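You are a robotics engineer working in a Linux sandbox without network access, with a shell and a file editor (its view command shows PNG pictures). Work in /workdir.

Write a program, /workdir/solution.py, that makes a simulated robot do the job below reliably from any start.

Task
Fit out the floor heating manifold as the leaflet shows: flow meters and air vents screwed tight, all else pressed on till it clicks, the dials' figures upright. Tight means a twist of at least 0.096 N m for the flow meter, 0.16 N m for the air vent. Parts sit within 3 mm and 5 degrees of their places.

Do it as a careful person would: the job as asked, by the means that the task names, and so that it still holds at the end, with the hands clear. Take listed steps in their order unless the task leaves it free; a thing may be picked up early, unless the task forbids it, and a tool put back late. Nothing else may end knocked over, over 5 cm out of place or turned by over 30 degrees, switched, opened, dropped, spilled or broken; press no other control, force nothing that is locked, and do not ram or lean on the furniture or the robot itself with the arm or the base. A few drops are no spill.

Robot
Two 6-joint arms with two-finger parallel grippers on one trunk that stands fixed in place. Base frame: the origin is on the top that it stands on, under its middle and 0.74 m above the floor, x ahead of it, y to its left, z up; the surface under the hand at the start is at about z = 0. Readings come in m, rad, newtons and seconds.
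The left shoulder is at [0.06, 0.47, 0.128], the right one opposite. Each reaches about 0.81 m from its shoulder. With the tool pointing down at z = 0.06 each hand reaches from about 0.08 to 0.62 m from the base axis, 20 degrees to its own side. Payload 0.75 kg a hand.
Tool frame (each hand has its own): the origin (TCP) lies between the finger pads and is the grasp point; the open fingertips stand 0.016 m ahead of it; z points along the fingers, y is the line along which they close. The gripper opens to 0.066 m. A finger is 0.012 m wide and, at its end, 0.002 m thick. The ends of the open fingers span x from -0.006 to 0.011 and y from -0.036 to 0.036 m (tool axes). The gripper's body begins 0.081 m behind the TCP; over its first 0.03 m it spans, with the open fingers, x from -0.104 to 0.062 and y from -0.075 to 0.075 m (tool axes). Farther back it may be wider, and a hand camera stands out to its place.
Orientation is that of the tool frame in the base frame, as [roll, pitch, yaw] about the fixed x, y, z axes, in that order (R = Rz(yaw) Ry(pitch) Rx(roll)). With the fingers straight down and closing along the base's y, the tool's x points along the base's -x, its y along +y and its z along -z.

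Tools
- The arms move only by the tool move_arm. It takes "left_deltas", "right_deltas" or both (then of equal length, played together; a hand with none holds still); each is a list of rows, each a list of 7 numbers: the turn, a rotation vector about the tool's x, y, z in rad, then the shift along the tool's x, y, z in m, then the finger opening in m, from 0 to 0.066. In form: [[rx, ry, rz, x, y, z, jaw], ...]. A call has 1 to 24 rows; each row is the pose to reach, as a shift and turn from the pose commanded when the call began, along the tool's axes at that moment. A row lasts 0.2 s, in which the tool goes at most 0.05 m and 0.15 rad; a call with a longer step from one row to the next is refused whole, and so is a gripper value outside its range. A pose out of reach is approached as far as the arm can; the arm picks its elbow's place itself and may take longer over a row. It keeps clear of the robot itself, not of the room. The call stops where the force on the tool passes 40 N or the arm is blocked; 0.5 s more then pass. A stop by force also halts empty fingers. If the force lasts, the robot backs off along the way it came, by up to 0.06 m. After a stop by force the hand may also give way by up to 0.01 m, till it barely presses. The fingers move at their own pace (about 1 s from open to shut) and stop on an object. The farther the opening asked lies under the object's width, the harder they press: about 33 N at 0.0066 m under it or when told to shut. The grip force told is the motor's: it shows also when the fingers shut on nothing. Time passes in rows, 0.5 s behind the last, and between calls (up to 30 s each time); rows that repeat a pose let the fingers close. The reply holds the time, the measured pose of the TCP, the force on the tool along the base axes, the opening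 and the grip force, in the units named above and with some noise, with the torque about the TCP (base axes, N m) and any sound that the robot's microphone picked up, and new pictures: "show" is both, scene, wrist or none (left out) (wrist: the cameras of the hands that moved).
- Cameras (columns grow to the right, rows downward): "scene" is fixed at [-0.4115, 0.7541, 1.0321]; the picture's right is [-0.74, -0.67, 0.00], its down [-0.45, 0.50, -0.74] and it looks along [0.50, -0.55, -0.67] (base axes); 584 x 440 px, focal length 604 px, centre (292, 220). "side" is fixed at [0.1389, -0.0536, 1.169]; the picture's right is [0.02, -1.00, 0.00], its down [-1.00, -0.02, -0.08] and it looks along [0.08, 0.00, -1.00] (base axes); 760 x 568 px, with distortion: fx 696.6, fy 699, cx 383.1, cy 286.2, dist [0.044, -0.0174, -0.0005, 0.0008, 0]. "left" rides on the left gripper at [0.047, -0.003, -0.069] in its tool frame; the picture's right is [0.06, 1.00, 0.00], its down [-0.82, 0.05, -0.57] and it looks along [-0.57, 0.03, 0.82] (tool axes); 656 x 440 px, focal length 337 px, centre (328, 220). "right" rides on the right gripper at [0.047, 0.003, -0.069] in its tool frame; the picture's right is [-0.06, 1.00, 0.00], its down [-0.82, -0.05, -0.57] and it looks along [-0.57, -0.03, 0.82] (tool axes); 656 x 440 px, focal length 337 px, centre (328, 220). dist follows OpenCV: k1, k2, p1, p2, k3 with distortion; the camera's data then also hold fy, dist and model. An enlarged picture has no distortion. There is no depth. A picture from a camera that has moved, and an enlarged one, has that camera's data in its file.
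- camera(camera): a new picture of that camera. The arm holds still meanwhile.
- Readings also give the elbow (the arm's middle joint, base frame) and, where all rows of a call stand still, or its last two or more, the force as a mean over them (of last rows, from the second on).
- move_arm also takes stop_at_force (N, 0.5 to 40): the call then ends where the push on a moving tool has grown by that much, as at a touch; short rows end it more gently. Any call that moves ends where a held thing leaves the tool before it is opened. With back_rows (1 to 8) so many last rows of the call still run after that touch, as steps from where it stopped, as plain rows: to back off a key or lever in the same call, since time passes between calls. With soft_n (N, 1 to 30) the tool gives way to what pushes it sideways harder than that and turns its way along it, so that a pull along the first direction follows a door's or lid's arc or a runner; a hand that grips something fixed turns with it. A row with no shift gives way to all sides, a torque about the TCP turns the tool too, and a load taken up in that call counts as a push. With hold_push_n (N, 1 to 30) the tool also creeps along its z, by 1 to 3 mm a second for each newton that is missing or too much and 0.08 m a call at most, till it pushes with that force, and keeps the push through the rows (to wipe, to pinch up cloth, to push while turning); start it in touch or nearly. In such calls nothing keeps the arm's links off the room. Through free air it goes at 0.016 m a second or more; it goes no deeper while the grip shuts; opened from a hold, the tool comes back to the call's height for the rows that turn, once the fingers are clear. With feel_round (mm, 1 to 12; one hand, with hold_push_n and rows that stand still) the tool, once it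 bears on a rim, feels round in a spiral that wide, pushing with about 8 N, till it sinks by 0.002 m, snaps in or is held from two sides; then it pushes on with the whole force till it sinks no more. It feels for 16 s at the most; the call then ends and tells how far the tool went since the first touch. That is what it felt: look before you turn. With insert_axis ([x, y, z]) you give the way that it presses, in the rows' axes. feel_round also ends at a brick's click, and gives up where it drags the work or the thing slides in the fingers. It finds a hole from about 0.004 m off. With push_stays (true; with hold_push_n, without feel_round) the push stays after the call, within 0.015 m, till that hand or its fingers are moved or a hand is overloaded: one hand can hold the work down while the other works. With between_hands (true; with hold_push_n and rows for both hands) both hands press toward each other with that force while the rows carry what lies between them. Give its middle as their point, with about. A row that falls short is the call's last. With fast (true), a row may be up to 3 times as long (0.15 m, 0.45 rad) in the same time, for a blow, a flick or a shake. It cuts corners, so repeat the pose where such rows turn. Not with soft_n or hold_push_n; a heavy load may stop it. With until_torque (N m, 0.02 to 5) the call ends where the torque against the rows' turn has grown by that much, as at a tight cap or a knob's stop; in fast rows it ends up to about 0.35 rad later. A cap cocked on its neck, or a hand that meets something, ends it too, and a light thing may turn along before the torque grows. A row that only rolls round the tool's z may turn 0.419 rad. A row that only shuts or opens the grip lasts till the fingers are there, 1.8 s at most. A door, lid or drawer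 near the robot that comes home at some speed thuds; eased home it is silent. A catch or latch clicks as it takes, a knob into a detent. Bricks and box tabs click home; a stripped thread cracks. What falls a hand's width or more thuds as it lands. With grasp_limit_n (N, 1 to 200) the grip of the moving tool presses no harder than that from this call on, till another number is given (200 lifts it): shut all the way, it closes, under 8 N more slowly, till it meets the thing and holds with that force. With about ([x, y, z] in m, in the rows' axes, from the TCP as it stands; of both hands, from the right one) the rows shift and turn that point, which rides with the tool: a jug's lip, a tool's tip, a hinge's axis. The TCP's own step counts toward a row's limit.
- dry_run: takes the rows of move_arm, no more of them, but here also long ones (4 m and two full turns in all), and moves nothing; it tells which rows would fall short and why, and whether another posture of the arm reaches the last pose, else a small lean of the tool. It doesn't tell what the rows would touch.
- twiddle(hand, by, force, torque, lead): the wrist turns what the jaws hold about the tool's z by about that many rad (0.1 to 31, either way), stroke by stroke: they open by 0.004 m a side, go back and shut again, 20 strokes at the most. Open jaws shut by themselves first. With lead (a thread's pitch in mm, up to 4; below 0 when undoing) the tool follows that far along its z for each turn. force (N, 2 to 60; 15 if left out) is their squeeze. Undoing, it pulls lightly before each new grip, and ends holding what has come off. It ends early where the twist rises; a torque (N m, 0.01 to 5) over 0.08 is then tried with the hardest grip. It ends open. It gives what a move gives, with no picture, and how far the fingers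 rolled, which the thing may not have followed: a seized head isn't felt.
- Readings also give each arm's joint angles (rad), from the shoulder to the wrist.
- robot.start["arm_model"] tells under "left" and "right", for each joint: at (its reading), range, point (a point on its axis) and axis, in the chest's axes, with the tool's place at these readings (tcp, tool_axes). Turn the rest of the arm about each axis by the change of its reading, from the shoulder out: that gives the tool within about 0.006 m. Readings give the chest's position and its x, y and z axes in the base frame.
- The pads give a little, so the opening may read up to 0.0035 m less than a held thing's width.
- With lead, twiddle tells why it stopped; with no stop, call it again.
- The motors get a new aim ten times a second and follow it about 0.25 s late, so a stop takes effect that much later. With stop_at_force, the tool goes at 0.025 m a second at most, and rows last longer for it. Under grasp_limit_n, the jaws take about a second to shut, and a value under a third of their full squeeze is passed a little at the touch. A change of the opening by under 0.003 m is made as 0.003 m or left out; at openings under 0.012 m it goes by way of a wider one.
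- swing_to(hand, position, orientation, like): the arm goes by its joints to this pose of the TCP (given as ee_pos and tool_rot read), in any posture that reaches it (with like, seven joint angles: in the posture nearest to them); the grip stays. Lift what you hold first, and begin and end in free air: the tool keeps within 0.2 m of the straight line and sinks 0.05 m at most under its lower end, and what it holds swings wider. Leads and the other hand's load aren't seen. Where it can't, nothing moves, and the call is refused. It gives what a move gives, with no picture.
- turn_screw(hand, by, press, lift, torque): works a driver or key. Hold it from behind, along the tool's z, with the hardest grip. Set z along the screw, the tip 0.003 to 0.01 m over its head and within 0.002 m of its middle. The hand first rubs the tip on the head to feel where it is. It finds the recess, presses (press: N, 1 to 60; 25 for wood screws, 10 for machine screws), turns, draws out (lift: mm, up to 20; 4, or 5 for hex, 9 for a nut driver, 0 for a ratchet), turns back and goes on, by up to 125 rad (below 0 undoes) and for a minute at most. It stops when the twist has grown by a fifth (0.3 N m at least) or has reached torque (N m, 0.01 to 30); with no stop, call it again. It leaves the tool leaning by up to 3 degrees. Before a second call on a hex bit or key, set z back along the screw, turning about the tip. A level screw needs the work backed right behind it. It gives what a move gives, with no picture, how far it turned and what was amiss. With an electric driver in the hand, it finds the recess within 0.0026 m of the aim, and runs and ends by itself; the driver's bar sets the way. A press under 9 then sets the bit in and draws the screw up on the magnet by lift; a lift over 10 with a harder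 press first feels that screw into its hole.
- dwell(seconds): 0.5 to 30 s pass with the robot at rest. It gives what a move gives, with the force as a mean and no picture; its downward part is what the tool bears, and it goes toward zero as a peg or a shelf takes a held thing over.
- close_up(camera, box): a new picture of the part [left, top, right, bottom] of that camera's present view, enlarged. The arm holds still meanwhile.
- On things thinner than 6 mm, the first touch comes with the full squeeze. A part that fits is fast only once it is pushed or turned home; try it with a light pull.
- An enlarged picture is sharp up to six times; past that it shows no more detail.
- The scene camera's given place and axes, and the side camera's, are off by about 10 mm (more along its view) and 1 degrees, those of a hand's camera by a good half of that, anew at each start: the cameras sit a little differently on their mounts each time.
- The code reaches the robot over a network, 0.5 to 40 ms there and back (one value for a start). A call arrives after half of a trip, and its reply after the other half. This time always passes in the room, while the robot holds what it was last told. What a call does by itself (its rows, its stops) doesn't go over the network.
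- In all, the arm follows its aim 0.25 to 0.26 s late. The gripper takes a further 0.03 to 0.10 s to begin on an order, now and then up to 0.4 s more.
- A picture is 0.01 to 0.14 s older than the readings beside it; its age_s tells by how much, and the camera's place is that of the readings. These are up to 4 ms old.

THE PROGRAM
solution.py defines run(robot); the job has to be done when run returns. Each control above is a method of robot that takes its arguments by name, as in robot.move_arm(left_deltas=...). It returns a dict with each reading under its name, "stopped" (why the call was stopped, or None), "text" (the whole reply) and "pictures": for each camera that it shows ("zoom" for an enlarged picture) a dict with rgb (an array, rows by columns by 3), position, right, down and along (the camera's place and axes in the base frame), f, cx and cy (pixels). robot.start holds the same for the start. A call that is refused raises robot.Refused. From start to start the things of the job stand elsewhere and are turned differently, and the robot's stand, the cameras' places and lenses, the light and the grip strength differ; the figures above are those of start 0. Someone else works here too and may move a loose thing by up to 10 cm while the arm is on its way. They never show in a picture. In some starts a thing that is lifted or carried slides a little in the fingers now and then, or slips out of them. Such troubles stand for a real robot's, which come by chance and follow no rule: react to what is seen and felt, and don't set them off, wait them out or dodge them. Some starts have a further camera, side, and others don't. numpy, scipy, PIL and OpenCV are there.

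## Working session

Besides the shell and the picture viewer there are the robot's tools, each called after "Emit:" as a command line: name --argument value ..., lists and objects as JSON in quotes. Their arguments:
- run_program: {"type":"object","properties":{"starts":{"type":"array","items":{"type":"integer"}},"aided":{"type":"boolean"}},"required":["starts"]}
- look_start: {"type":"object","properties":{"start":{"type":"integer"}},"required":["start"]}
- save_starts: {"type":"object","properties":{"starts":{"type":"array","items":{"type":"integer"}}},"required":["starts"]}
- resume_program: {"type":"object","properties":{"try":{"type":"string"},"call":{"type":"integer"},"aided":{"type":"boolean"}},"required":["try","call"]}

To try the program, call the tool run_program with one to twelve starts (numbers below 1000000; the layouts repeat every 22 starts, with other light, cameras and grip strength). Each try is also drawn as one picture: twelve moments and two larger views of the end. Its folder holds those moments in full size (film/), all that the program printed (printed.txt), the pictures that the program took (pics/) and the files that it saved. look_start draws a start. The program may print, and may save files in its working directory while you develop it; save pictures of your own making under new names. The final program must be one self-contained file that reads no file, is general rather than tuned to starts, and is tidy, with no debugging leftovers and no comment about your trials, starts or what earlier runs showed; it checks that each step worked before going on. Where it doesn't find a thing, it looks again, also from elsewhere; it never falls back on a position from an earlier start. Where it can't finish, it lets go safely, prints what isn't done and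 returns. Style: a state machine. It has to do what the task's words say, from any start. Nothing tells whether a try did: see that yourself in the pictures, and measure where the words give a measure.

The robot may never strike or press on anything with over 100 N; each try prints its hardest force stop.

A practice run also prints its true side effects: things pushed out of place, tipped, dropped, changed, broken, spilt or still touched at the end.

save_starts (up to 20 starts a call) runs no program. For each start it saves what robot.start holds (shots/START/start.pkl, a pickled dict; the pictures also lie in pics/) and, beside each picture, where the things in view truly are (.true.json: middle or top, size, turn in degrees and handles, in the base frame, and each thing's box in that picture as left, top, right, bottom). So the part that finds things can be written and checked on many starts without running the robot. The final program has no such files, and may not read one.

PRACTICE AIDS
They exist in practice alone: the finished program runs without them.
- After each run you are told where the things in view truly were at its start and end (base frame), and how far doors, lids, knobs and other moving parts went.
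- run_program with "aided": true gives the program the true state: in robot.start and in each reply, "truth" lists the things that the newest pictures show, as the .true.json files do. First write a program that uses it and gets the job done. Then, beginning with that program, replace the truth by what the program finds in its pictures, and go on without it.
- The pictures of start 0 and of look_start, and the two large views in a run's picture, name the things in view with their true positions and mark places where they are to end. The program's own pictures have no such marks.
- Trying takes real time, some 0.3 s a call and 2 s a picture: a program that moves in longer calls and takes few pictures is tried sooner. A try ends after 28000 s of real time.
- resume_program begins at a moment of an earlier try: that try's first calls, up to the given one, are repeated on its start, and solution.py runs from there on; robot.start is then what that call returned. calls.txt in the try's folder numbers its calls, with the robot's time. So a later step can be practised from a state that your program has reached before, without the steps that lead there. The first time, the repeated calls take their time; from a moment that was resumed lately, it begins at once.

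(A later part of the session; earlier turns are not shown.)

View /workdir/v/a.png

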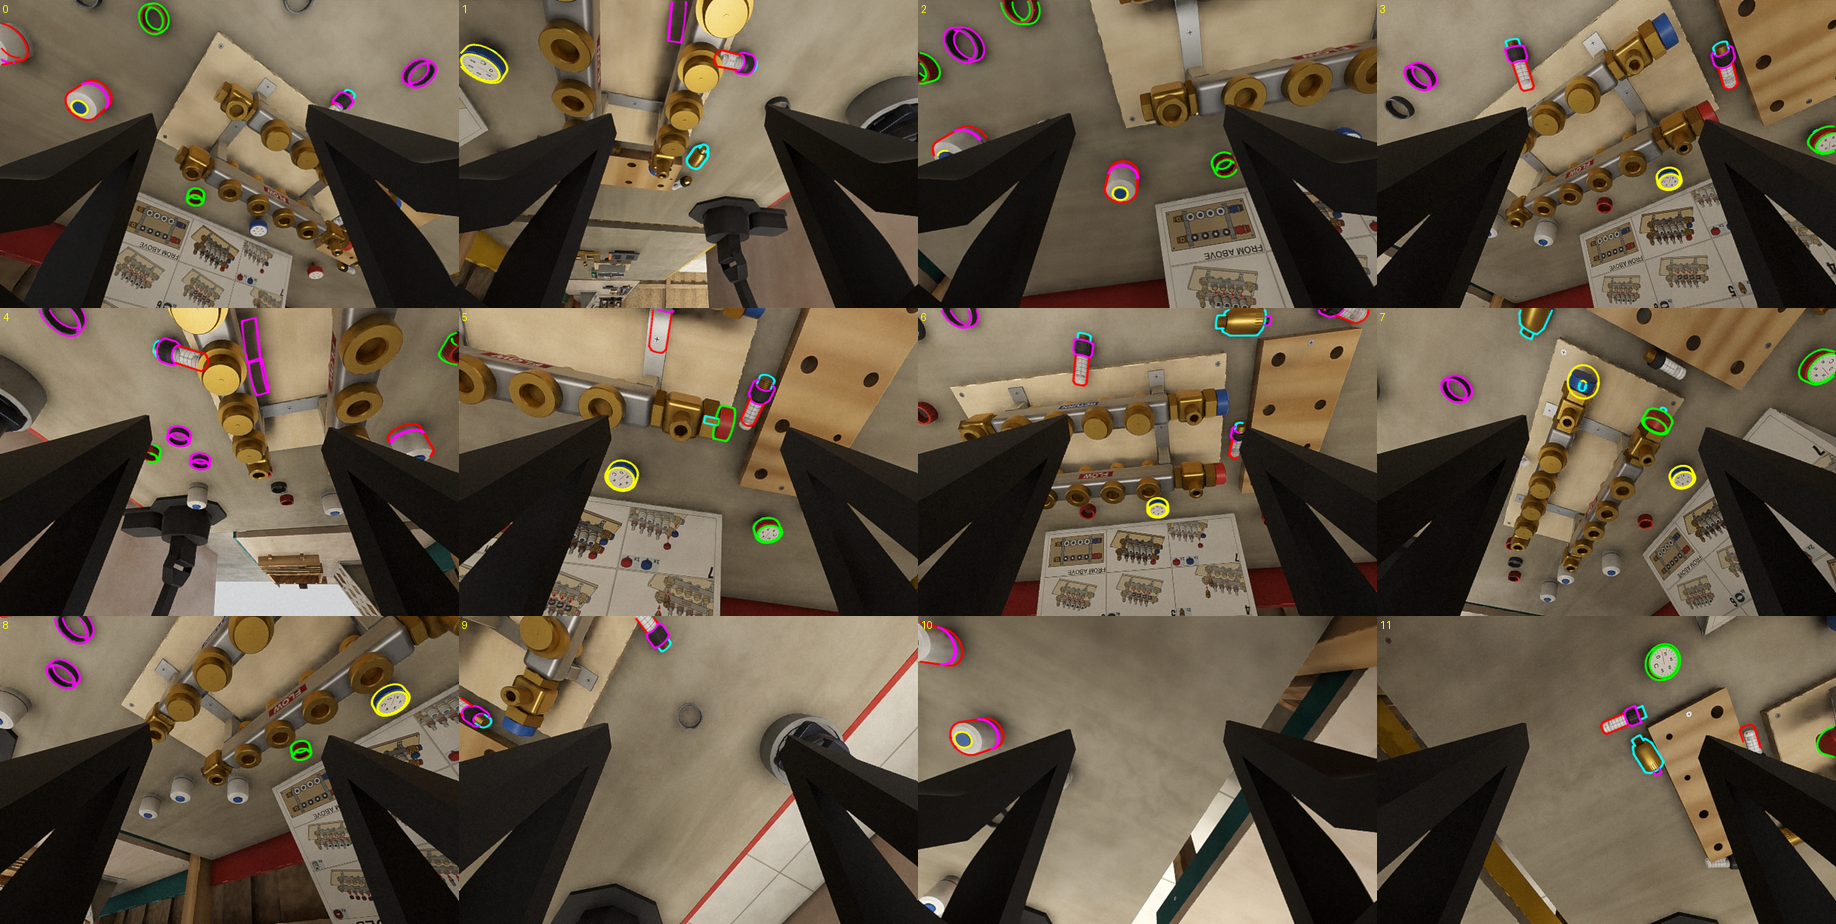

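```bash
cd /workdir; wc -l src/*; cat src/a_base.py src/b_shapes.py src/c_bench.py src/c_parts.py
```

```text
   102 src/a_base.py
   227 src/b_shapes.py
    89 src/c_bench.py
    95 src/c_parts.py
   165 src/d_view.py
   187 src/d_xfind.py
   176 src/e_hand.py
   183 src/f_plan.py
   150 src/g_arm.py
   233 src/h_room.py
   143 src/i_choose.py
   337 src/j_job.py
  2087 total
import dataclasses
import enum
import functools
import itertools
import math
from dataclasses import dataclass

import cv2
import numpy as np
from scipy.spatial.transform import Rotation

cv2.setNumThreads(1)

MM = 0.001
DEG = np.pi / 180
X, Y, Z = np.eye(3)


# ---------------------------------------------------------------- geometry

def norm(v):
    return np.linalg.norm(v, axis=-1)


def unit(v):
    return v / np.maximum(norm(v), 1e-12)[..., None]


def turn(vector):
    return cv2.Rodrigues(np.asarray(vector, float))[0]


def about_y(angle):
    c, s = math.cos(angle), math.sin(angle)
    return np.array([[c, 0, s], [0, 1, 0], [-s, 0, c]])


def about_z(angle):
    c, s = math.cos(angle), math.sin(angle)
    return np.array([[c, -s, 0], [s, c, 0], [0, 0, 1]])


def turn_vector(matrix):
    return Rotation.from_matrix(matrix).as_rotvec()


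def angle_between(a, b):
    return np.arccos(np.clip(unit(a) @ unit(b), -1, 1))


def turn_onto(a, b):
    """The shortest turn that takes direction a to direction b."""
    axis = np.cross(a, b)
    if norm(axis) < 1e-9:
        axis = np.cross(a, X if abs(a[0]) < 0.9 else Y)
    return turn(unit(axis) * angle_between(a, b))


def heading(angle):
    return np.array([np.cos(angle), np.sin(angle), 0.0])


def wrap(angle):
    return (angle + np.pi) % (2 * np.pi) - np.pi


class Pose:
    """A rigid transform. pose @ pose chains two, pose(points) maps points."""

    def __init__(self, p=(0, 0, 0), R=None):
        self.p = np.array(p, float)
        self.R = np.eye(3) if R is None else R

    def __matmul__(self, other):
        return Pose(self(other.p), self.R @ other.R)

    def __call__(self, points):
        return np.asarray(points) @ self.R.T + self.p

    @property
    def inv(self):
        return Pose(-self.p @ self.R, self.R.T)

    @property
    def axis(self):
        return self.R[:, 2]

    def shifted(self, shift):
        return Pose(self.p + shift, self.R)

    def turned(self, vector, pivot):
        R = turn(vector)
        return Pose(pivot + R @ (self.p - pivot), R @ self.R)

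    def twisted(self, twist, pivot):
        return self.turned(twist[:3], pivot).shifted(twist[3:])

    def twist_to(self, other):
        return np.r_[turn_vector(other.R @ self.R.T), other.p - self.p]

    def toward(self, other, share):
        return self.twisted(self.twist_to(other) * share, self.p)


# ---------------------------------------------------------------- shapes and their edges

# For each material, a mix of red, green and blue that rises where the material ends.
# An edge between two materials is read in the mix of the one listed first.
MIXES = {
    "dark": (1.0, 0.0, -0.6),
    "red": (-0.2, 1.0, 0.0),
    "blue": (1.0, 0.0, -0.3),
    "brass": (-0.22, 0.0, 1.0),
    "white": (0.5, 0.0, -1.0),
    "wood": (-0.8, 0.0, 0.8),
    "bright": (-0.5, -0.5, 0.0),
}
MATERIALS = list(MIXES)
MIX = np.array(list(MIXES.values()), np.float32)
DOT_SPACING = 3 * MM


@dataclass
class Edges:
    """Points on edges, each with its direction, the way out of its material and that material."""
    point: np.ndarray
    along: np.ndarray
    out: np.ndarray
    material: np.ndarray

    def __len__(self):
        return len(self.point)

    def __getitem__(self, keep):
        return Edges(self.point[keep], self.along[keep], self.out[keep], self.material[keep])

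    def placed(self, pose):
        return Edges(pose(self.point), self.along @ pose.R.T, self.out @ pose.R.T, self.material)

    @staticmethod
    def of(point, along, out, material):
        point, along, out = np.broadcast_arrays(point, along, out)
        return Edges(point, along, out, np.full(len(point), MATERIALS.index(material)))

    @staticmethod
    def join(pieces):
        if not pieces:
            return Edges.of(np.zeros((0, 3)), X, Y, "dark")
        return Edges(*(np.concatenate([getattr(piece, name) for piece in pieces])
                       for name in ("point", "along", "out", "material")))


class Lathe:
    """A turned shape round the z axis.

    The profile runs up the outside and down the inside. Each of its rows is
    radius and height in mm, and the material from there to the next row. A fourth
    entry names the mix in which to read an outline at that row, if not its material's.
    """

    def __init__(self, *profile, step=1.5 * MM):
        self.r, self.z = np.array([row[:2] for row in profile], float).T * MM
        self.skin = [row[2] for row in profile[:-1]]
        self.outline = [row[3] if len(row) > 3 else None for row in profile]
        self.run = unit(np.c_[np.diff(self.r), np.diff(self.z)])
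        self.normal = np.c_[self.run[:, 1], -self.run[:, 0]]
        self.radius, self.bottom, self.top = self.r.max(), self.z.min(), self.z.max()
        self.middle, self.step = (self.bottom + self.top) / 2 * Z, step
        self.closed = profile[0][:2] == profile[-1][:2]
        self.hull = np.array([r * heading(k * np.pi / 6) + z * Z for k in range(12) for r, z in zip(self.r, self.z)])

    def dots(self):
        """Points spread evenly over the surface, their normals and their materials."""
        lengths = np.hypot(np.diff(self.r), np.diff(self.z))
        dots = []
        for band, length in enumerate(lengths):
            count = int(np.pi * (self.r[band] + self.r[band + 1]) * length / DOT_SPACING ** 2)
            for k in range(count):
                radial, run = heading(2.4 * k), (0.1 + 0.8 * (k + 0.5) / count) * length * self.run[band]
                dots.append(((self.r[band] + run[0]) * radial + (self.z[band] + run[1]) * Z,
                             self.normal[band, 0] * radial + self.normal[band, 1] * Z, MATERIALS.index(self.skin[band])))
        return [np.array(column) for column in zip(*dots)]

    def seen_dots(self, pose, eye, every=1):
        """The dots that an eye sees, their materials and how squarely each of them faces it."""
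        (points, normals, materials), eye = (column[::every] for column in self.dots), pose.inv(eye)
        facing = (unit(eye - points) * normals).sum(1)
        keep = facing > 0.25
        keep[keep] = ~self.covers(points[keep], eye)
        return pose(points[keep]), materials[keep], facing[keep]

    def covers(self, points, eye):
        """Whether the shape lies between each point and the eye."""
        ray = unit(eye - points)[:, None, :]
        start = points[:, None, :]
        r0, z0, dr, dz = self.r[:-1], self.z[:-1], np.diff(self.r), np.diff(self.z) + 1e-6
        slope = dr / dz
        level, rise = r0 + slope * (start[..., 2] - z0), slope * ray[..., 2]
        a = (ray[..., :2] ** 2).sum(-1) - rise ** 2 + 1e-12
        b = (ray[..., :2] * start[..., :2]).sum(-1) - level * rise
        square = b * b - a * ((start[..., :2] ** 2).sum(-1) - level ** 2)
        root = np.sqrt(np.maximum(square, 0))
        hit = np.zeros(a.shape, bool)
        for reach in ((root - b) / a, (-root - b) / a):
            share = (start[..., 2] + reach * ray[..., 2] - z0) / dz
            hit |= (square > 0) & (reach > 0.6 * MM) & (share >= 0) & (share <= 1)
        return hit.any(1)

    def rim(self, before, after, eye, step):
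        """The edge between two bands of the profile, where it is an outline or a change of material."""
        r, z = self.r[after], self.z[after]
        angles = np.linspace(0, 2 * np.pi, max(10, int(2 * np.pi * r / step)), endpoint=False)
        radial = np.c_[np.cos(angles), np.sin(angles), 0 * angles]
        point, along = r * radial + z * Z, np.cross(Z, radial)
        bands = (before, after)
        normals = [self.normal[k, 0] * radial + self.normal[k, 1] * Z for k in bands]
        facing = [((eye - point) * n).sum(1) > 0 for n in normals]
        skins = [self.skin[k] for k in bands]
        found = []
        if self.normal[before] @ self.run[after] < 0:
            for k in (0, 1):
                if skins[k]:
                    outline = Edges.of(point, along, normals[0] + normals[1], self.outline[after] or skins[k])
                    found.append(outline[facing[k] & ~facing[1 - k]])
        if skins[0] != skins[1]:
            k = min((0, 1), key=lambda i: MATERIALS.index(skins[i]) if skins[i] else len(MATERIALS))
            out = (self.run[bands[k], 0] * radial + self.run[bands[k], 1] * Z) * (1 - 2 * k)
            found.append(Edges.of(point, along, out, skins[k])[facing[0] & facing[1]])
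        return found

    def flanks(self, band, eye, step):
        """The two lines along which the eye's rays graze a band of the profile."""
        nr, nz = self.normal[band]
        length = np.hypot(np.diff(self.r)[band], np.diff(self.z)[band])
        if nr < 0.05 or length < 1.5 * MM or not self.skin[band]:
            return []
        cosine = (nr * self.r[band] + nz * (self.z[band] - eye[2])) / (nr * norm(eye[:2]) + 1e-9)
        if abs(cosine) >= 1:
            return []
        count = int(np.ceil(length / step))
        distance = ((np.arange(count) + 0.5) / count * length)[:, None]
        found = []
        for side in (-1, 1):
            radial = heading(np.arctan2(eye[1], eye[0]) + side * np.arccos(cosine))
            along = self.run[band, 0] * radial + self.run[band, 1] * Z
            start = self.r[band] * radial + self.z[band] * Z
            found.append(Edges.of(start + distance * along, along, nr * radial + nz * Z, self.skin[band]))
        return found

    def edges(self, pose, eye, step=None):
        """The edges that an eye sees of the shape at this pose."""
        eye, step = pose.inv(eye), step or self.step
        found = []
        for band in range(len(self.skin)):
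            if band or self.closed:
                found += self.rim(band - 1, band, eye, step)
            found += self.flanks(band, eye, step)
        found = Edges.join(found)
        lifted = found.point + 0.1 * MM * unit(found.out)
        return found[~self.covers(lifted, eye)].placed(pose)


def box(x0, x1, y0, y1, z0, z1):
    """A solid from sizes in mm: the pose of its middle, its half sizes, and whether it is round."""
    low, high = np.array([x0, y0, z0]) * MM, np.array([x1, y1, z1]) * MM
    return Pose((low + high) / 2), (high - low) / 2, False


def post(x, y, radius, z0, z1):
    return *box(x - radius, x + radius, y - radius, y + radius, z0, z1)[:2], True


def placed(solids, pose):
    return [(pose @ middle, half, is_round) for middle, half, is_round in solids]


class Solids:
    """Boxes and cylinders, to test lines of sight and clearances against."""

    def __init__(self, solids):
        self.middle = np.array([solid[0].p for solid in solids])[:, None]
        self.axes = np.array([solid[0].R for solid in solids])
        self.half = np.array([solid[1] for solid in solids])[:, None]
        self.round = np.array([solid[2] for solid in solids])[:, None]

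    def hulls(self):
        """For each solid, points whose convex hull it is."""
        corners = np.array([(x, y, z) for x in (-1, 1) for y in (-1, 1) for z in (-1, 1)])
        rims = np.array([heading(k * np.pi / 6) + z * Z for k in range(12) for z in (-1, 1)])
        return [(rims if is_round else corners) * half @ axes.T + middle
                for middle, axes, half, is_round in zip(self.middle, self.axes, self.half, self.round)]

    def covers(self, points, eye):
        """Whether a solid lies between each point and the eye."""
        ray = unit(eye - points)
        start, ray = (points + 1.5 * MM * ray - self.middle) @ self.axes, ray @ self.axes + 1e-9
        near, far = (-self.half - start) / ray, (self.half - start) / ray
        enter, leave = np.minimum(near, far).max(2), np.maximum(near, far).min(2)
        a, b = (ray[..., :2] ** 2).sum(2), (ray[..., :2] * start[..., :2]).sum(2)
        square = b * b - a * ((start[..., :2] ** 2).sum(2) - (self.half[..., 0] - 0.4 * MM) ** 2)
        root = np.sqrt(np.maximum(square, 0))
        enter = np.where(self.round, np.maximum(enter, (-root - b) / a), enter)
        leave = np.where(self.round, np.minimum(leave, (root - b) / a), leave)
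        return ((leave > np.maximum(enter, 0)) & (enter < norm(eye - points))).any(0)

    def gaps(self, points, chosen=slice(None)):
        x, y, z = np.abs((points - self.middle[chosen]) @ self.axes[chosen]).transpose(2, 0, 1)
        half, is_round = self.half[chosen], self.round[chosen]
        x, y = np.where(is_round, np.sqrt(x * x + y * y), x), np.where(is_round, 0, y)
        x, y, z = x - half[..., 0], y - half[..., 1], z - half[..., 2]
        outside = np.sqrt(np.maximum(x, 0) ** 2 + np.maximum(y, 0) ** 2 + np.maximum(z, 0) ** 2)
        return outside + np.minimum(np.maximum(np.maximum(x, y), z), 0)

    def clearance(self, points, radii, enough):
        """The least gap between these balls and the solids, or enough if it is more than that."""
        middle = points.mean(0)
        near = self.gaps(middle[None])[:, 0] < (norm(points - middle) + radii).max() + enough
        return (self.gaps(points, near) - radii).min(initial=enough)


def rectangle_edges(centre, u, v, material, step):
    """The border of the rectangle with this centre and these half sides."""
    pieces = []
    for along, out in ((u, v), (u, -v), (v, u), (v, -u)):
        count = max(2, int(2 * norm(along) / step))
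        share = (np.arange(count)[:, None] + 0.5) / count * 2 - 1
        pieces.append(Edges.of(centre + out + share * along, unit(along), unit(out), material))
    return Edges.join(pieces)


# ---------------------------------------------------------------- the manifold and its block
# In mm from the middle of the manifold's board at table height, x ahead and y to the left.

BOARD_TOP, BOARD_HALF = 17.4, (95, 195)
BLOCK_TOP, BLOCK_X, BLOCK_Y = 22.4, (-105, 155), (237.6, 354)
BLOCK_HOLES = [(-80 + 70 * i, y, radius) for y, radii in ((260, (8.5,) * 4), (332, (7.5, 7.5, 4.5, 4.5)))
               for i, radius in enumerate(radii)]
CIRCUITS_Y, POCKET_Y, VENT_Y = (75, 25, -25, -75), 138, -135
FLOW_X, RETURN_X = 50, -50
BARS = ((FLOW_X, 85.4, "red"), (RETURN_X, 70.4, "blue"))  # x, height of the middle, colour
PORT_TOP, VALVE_SHOULDER, VALVE_TOP = 112.4, 98, 108.4
POCKET_RISE, VENT_RISE = 35.8, 27  # over the middle of their bar


def socket(radius, bottom, top, bore, footed=False):
    foot = [(radius + 1, bottom, None)] * footed
    return Lathe(*foot, (radius, bottom, "brass"), (radius, top - 1, "brass"), (radius - 1, top, "brass"),
                 (bore + 1, top, "brass", "bright"), (bore, top - 1, "dark", "bright"), (bore, top - 9, None),
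                 step=2.5 * MM)


def bench_shapes():
    port = socket(17, 101.6, PORT_TOP, 8.3, footed=True)
    valve = Lathe((20, 86.1, None), (18.7, 86.1, "brass"), (18.7, VALVE_SHOULDER, "brass"),
                  (14.8, VALVE_SHOULDER, "brass"), (14.8, VALVE_TOP - 1.2, "brass"), (13.6, VALVE_TOP, "brass"),
                  (0, VALVE_TOP, None), step=2.5 * MM)
    shapes = [(shape, Pose([x * MM, y * MM, 0]))
              for y in CIRCUITS_Y for shape, x in ((port, FLOW_X), (valve, RETURN_X))]
    for x, level, colour in BARS:
        cap = Lathe((15.2, 171, colour), (15.2, 181.3, colour), (0, 181.3, None), step=2.5 * MM)
        shapes += [(socket(8.6, level + 18, level + POCKET_RISE, 4.4), Pose([x * MM, POCKET_Y * MM, 0])),
                   (socket(13.2, level + 17, level + VENT_RISE, 7.3), Pose([x * MM, VENT_Y * MM, 0])),
                   (cap, Pose([x * MM, 0, level * MM], turn(-X * np.pi / 2)))]
    for x, y, radius in BLOCK_HOLES:
        hole = Lathe((radius + 1, BLOCK_TOP, "wood"), (radius, BLOCK_TOP, "dark", "bright"),
                     (radius, BLOCK_TOP - 5, None), step=2.5 * MM)
        shapes.append((hole, Pose([x * MM, y * MM, 0])))
    return shapes


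def bench_solids():
    boxes = [(-BOARD_HALF[0], BOARD_HALF[0], -BOARD_HALF[1], BOARD_HALF[1], -20, BOARD_TOP),
             (*BLOCK_X, *BLOCK_Y, -20, BLOCK_TOP),
             *((-84, 84, y - 10, y + 10, 0, BOARD_TOP + 2) for y in (-100, 100))]
    posts = [post for y in CIRCUITS_Y for post in ((FLOW_X, y, 17, 101, PORT_TOP - 1),
                                                   (RETURN_X, y, 18.7, 86, VALVE_SHOULDER),
                                                   (RETURN_X, y, 14.8, VALVE_SHOULDER, VALVE_TOP - 1))]
    for x, level, _ in BARS:
        boxes += [(x - 15.5, x + 15.5, -112, 112, level - 16, level + 15.5),
                  (x - 17, x + 17, 112, 169, level - 18, level + 17),
                  (x - 12, x + 12, 169, 180.5, level - 12, level + 12),
                  (x - 16, x + 16, -161, -112, level - 17, level + 16),
                  (x - 11, x + 11, -86, 86, level - 40, level - 16)]
        boxes += [(x - 12, x + 12, y - 8, y + 8, 0, level - 16) for y in (-100, 100)]
        posts += [(x, POCKET_Y, 8.6, level, level + POCKET_RISE - 1), (x, VENT_Y, 13.2, level, level + VENT_RISE - 1)]
    return [box(*sizes) for sizes in boxes] + [post(*sizes) for sizes in posts]


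BENCH_SHAPES, BENCH_SOLIDS = bench_shapes(), bench_solids()
BENCH = Solids(BENCH_SOLIDS)


def bench_edges(eye):
    """The edges of manifold, board and block that face an eye."""
    pieces = [shape.edges(place, eye) for shape, place in BENCH_SHAPES]
    pieces.append(rectangle_edges(BOARD_TOP * MM * Z, BOARD_HALF[0] * MM * X, BOARD_HALF[1] * MM * Y, "bright", 8 * MM))
    block = rectangle_edges(np.array([np.mean(BLOCK_X), np.mean(BLOCK_Y), BLOCK_TOP]) * MM,
                            np.ptp(BLOCK_X) / 2 * MM * X, np.ptp(BLOCK_Y) / 2 * MM * Y, "wood", 8 * MM)
    pieces.append(block[((eye - block.point) * block.out).sum(1) < 0])
    for x, level, colour in BARS:
        if eye[0] < (x - 36) * MM:
            label = np.array([x - 16.3, 0, level]) * MM
            pieces.append(rectangle_edges(label, 25 * MM * Y, 6.2 * MM * Z, colour, 3 * MM))
    return Edges.join(pieces)


# The leaflet is an A3 sheet that leans back. Its frame has its origin under the middle of its lower edge.
LEAFLET_HALF = np.array([210, 148.5]) * MM
LEAFLET_SHEET = Pose(R=turn(30 * DEG * Y)) @ Pose(LEAFLET_HALF[1] * Z)
LEAFLET_SOLIDS = placed([box(-4, 10, -215, 215, -152, 153)], LEAFLET_SHEET) + [box(30, 150, -215, 215, 0, 50)]
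LEAFLET_BORDER = rectangle_edges(np.zeros(3), LEAFLET_HALF[0] * Y, LEAFLET_HALF[1] * Z, "bright", 16 * MM).placed(LEAFLET_SHEET)

# In the robot's frame: the wall, the mast and the feet of the arms.
ROOM_SOLIDS = [box(755, 900, -1500, 1500, 0, 1000), post(0, 0, 50, 0, 70),
               *placed([post(0, 0, 32, 0, 900)], Pose(0.06 * Z, turn(-30 * DEG * Y))),
               *(solid for y in (-470, 470) for solid in (post(60, y, 105, 0, 22), post(60, y, 62, 0, 180),
                                                          box(-160, 0, y - 60, y + 60, 0, 110)))]


# ---------------------------------------------------------------- the loose parts

@dataclass(eq=False)
class Kind:
    name: str
    shape: Lathe
    rests: tuple        # the tilts of its axis at which it can lie on a top, in degrees
    count: int
    body: tuple         # cylinders that hold it: radius, bottom and top in mm
    width: float        # where it is gripped
    grips: list         # poses of the tool in the part's frame, the best first
    two_way: bool = False  # whether it is the same upside down

    def at_rest(self, middle, tilt, bearing):
        """The part lying on the table at this tilt (degrees), with its middle over this point."""
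        part = Part(self, Pose(R=about_z(bearing) @ about_y(tilt * DEG)))
        return Part(self, part.pose.shifted(np.r_[(middle - part.middle)[:2], -part.lowest]))


@dataclass(eq=False)
class Part:
    kind: Kind
    pose: Pose
    doubt: float = 0.0  # how far off the pose may be
    read: bool = False  # for a dial: whether the pose's x is known to be the top of its figures

    @property
    def middle(self):
        return self.pose(self.kind.shape.middle)

    @property
    def tilt(self):
        return angle_between(self.pose.axis, Z)

    @property
    def lowest(self):
        shape = self.kind.shape
        return self.pose.p[2] + (shape.z * np.cos(self.tilt) - shape.r * np.sin(self.tilt)).min()

    @property
    def propped(self):
        return np.abs(np.array(self.kind.rests) * DEG - self.tilt).min() > 0.5 * DEG

    @property
    def solids(self):
        return placed([post(0, 0, *sizes) for sizes in self.kind.body], self.pose)


DOWN = np.diag([-1.0, 1.0, -1.0])


def grips(*rows):
    """Each row gives a height on the part's axis (mm), the tool's lean to either side about its
    closing line (degrees), and how far beyond the TCP that point lies between the fingers (mm)."""
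    return [Pose(height * MM * Z, DOWN @ about_y(side * lean * DEG)) @ Pose([-2 * MM, 0, -depth * MM])
            for height, lean, depth in rows for side in ((1, -1) if lean % 180 else (1,))]


def dial(colour):
    shape = Lathe((0, 0, "brass"), (4, 0, "brass"), (4, 16, colour), (20, 16, colour), (20, 30, colour),
                  (17.5, 30, "white"), (0, 30, None))
    return Kind(f"{colour} dial", shape, (0, 45, 90, 180), 1, ((4, 0, 16), (20, 16, 30)), 40 * MM,
                grips((23, 0, 5), (23, 15, 5), (23, 30, 5), (23, 45, 5), (23, 65, 5), (24, 135, 15), (24, 180, 12)))


METER = Kind("flow meter",
             Lathe((0, 0, "brass"), (7.9, 0, "brass"), (7.9, 9, "dark"), (12, 9, "dark"), (12, 21, "dark"),
                   (8.8, 26.5, "white"), (8.5, 26.5, "white"), (8.5, 59, "white"), (6, 62, "white"), (0, 62, None)),
             (95.5, 0), 4, ((8, 0, 9), (12, 9, 24), (8.5, 24, 62)), 17 * MM,
             grips((39, 60, 11), (39, 72, 10.5), (39, 50, 11.5), (39, 85, 9.5), (40, 40, 12), (39, 110, 10.5),
                   (42, 0, 5), (42, 25, 6)))
VENT = Kind("air vent",
            Lathe((0, 0, "brass"), (6.9, 0, "brass"), (6.9, 9, "brass"), (11, 9, "brass"), (15, 18, "brass"),
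                  (15.3, 50, "brass"), (12, 53, "brass"), (4.5, 53, "dark"), (4.5, 63, "dark"), (0, 63, None)),
            (89.5, 0), 2, ((7, 0, 9), (15.3, 11, 53), (4.5, 53, 63)), 30.5 * MM,
            grips((34, 60, 7), (34, 72, 7), (34, 50, 7), (34, 85, 7), (35, 40, 7), (34, 60, 11), (34, 75, 11),
                  (34, 110, 9), (35, 0, 5), (35, 25, 6)))
COLLAR = Kind("locking collar",
              Lathe((12.7, 0, "red"), (16.2, 0, "red"), (16.2, 16, "red"), (12.7, 16, "red"), (12.7, 0, None)),
              (0, 90), 4, ((16.5, 0, 16),), 33 * MM,
              grips((2, 0, 16), (4, 15, 16), (5.8, 30, 16), (7, 42, 16), (8, 60, 10), (8, 90, 8)), two_way=True)
RING = Kind("adapter ring",
            Lathe((15.4, 0, "dark"), (17.9, 0, "dark"), (17.9, 12, "dark"), (15.4, 12, "dark"), (15.4, 0, None)),
            (0, 90), 4, ((18, 0, 12),), 36 * MM,
            grips((1.5, 0, 16), (3.5, 15, 16), (5.3, 30, 16), (6, 50, 11), (6, 90, 8)), two_way=True)
ACTUATOR = Kind("valve actuator",
                Lathe((0, 9, "white"), (18, 9, "white"), (18, 0, "white"), (22.1, 0, "white"), (22.1, 11, "dark"),
                      (22.1, 13, "white"), (22.1, 42, "white"), (17, 48, "white"), (10, 48, "blue"), (10, 50.5, "blue"),
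                      (9, 51.5, "blue"), (0, 51.5, None)),
                (0, 90, 180), 4, ((22, 0, 46), (12, 46, 52)), 44 * MM,
                grips((30, 0, 6), (30, 15, 6), (30, 30, 6), (30, 45, 6), (28, 62, 4), (26, 135, 6)))
DIALS = RED_DIAL, BLUE_DIAL = dial("red"), dial("blue")
KINDS = (METER, VENT, COLLAR, RING, ACTUATOR, RED_DIAL, BLUE_DIAL)
```

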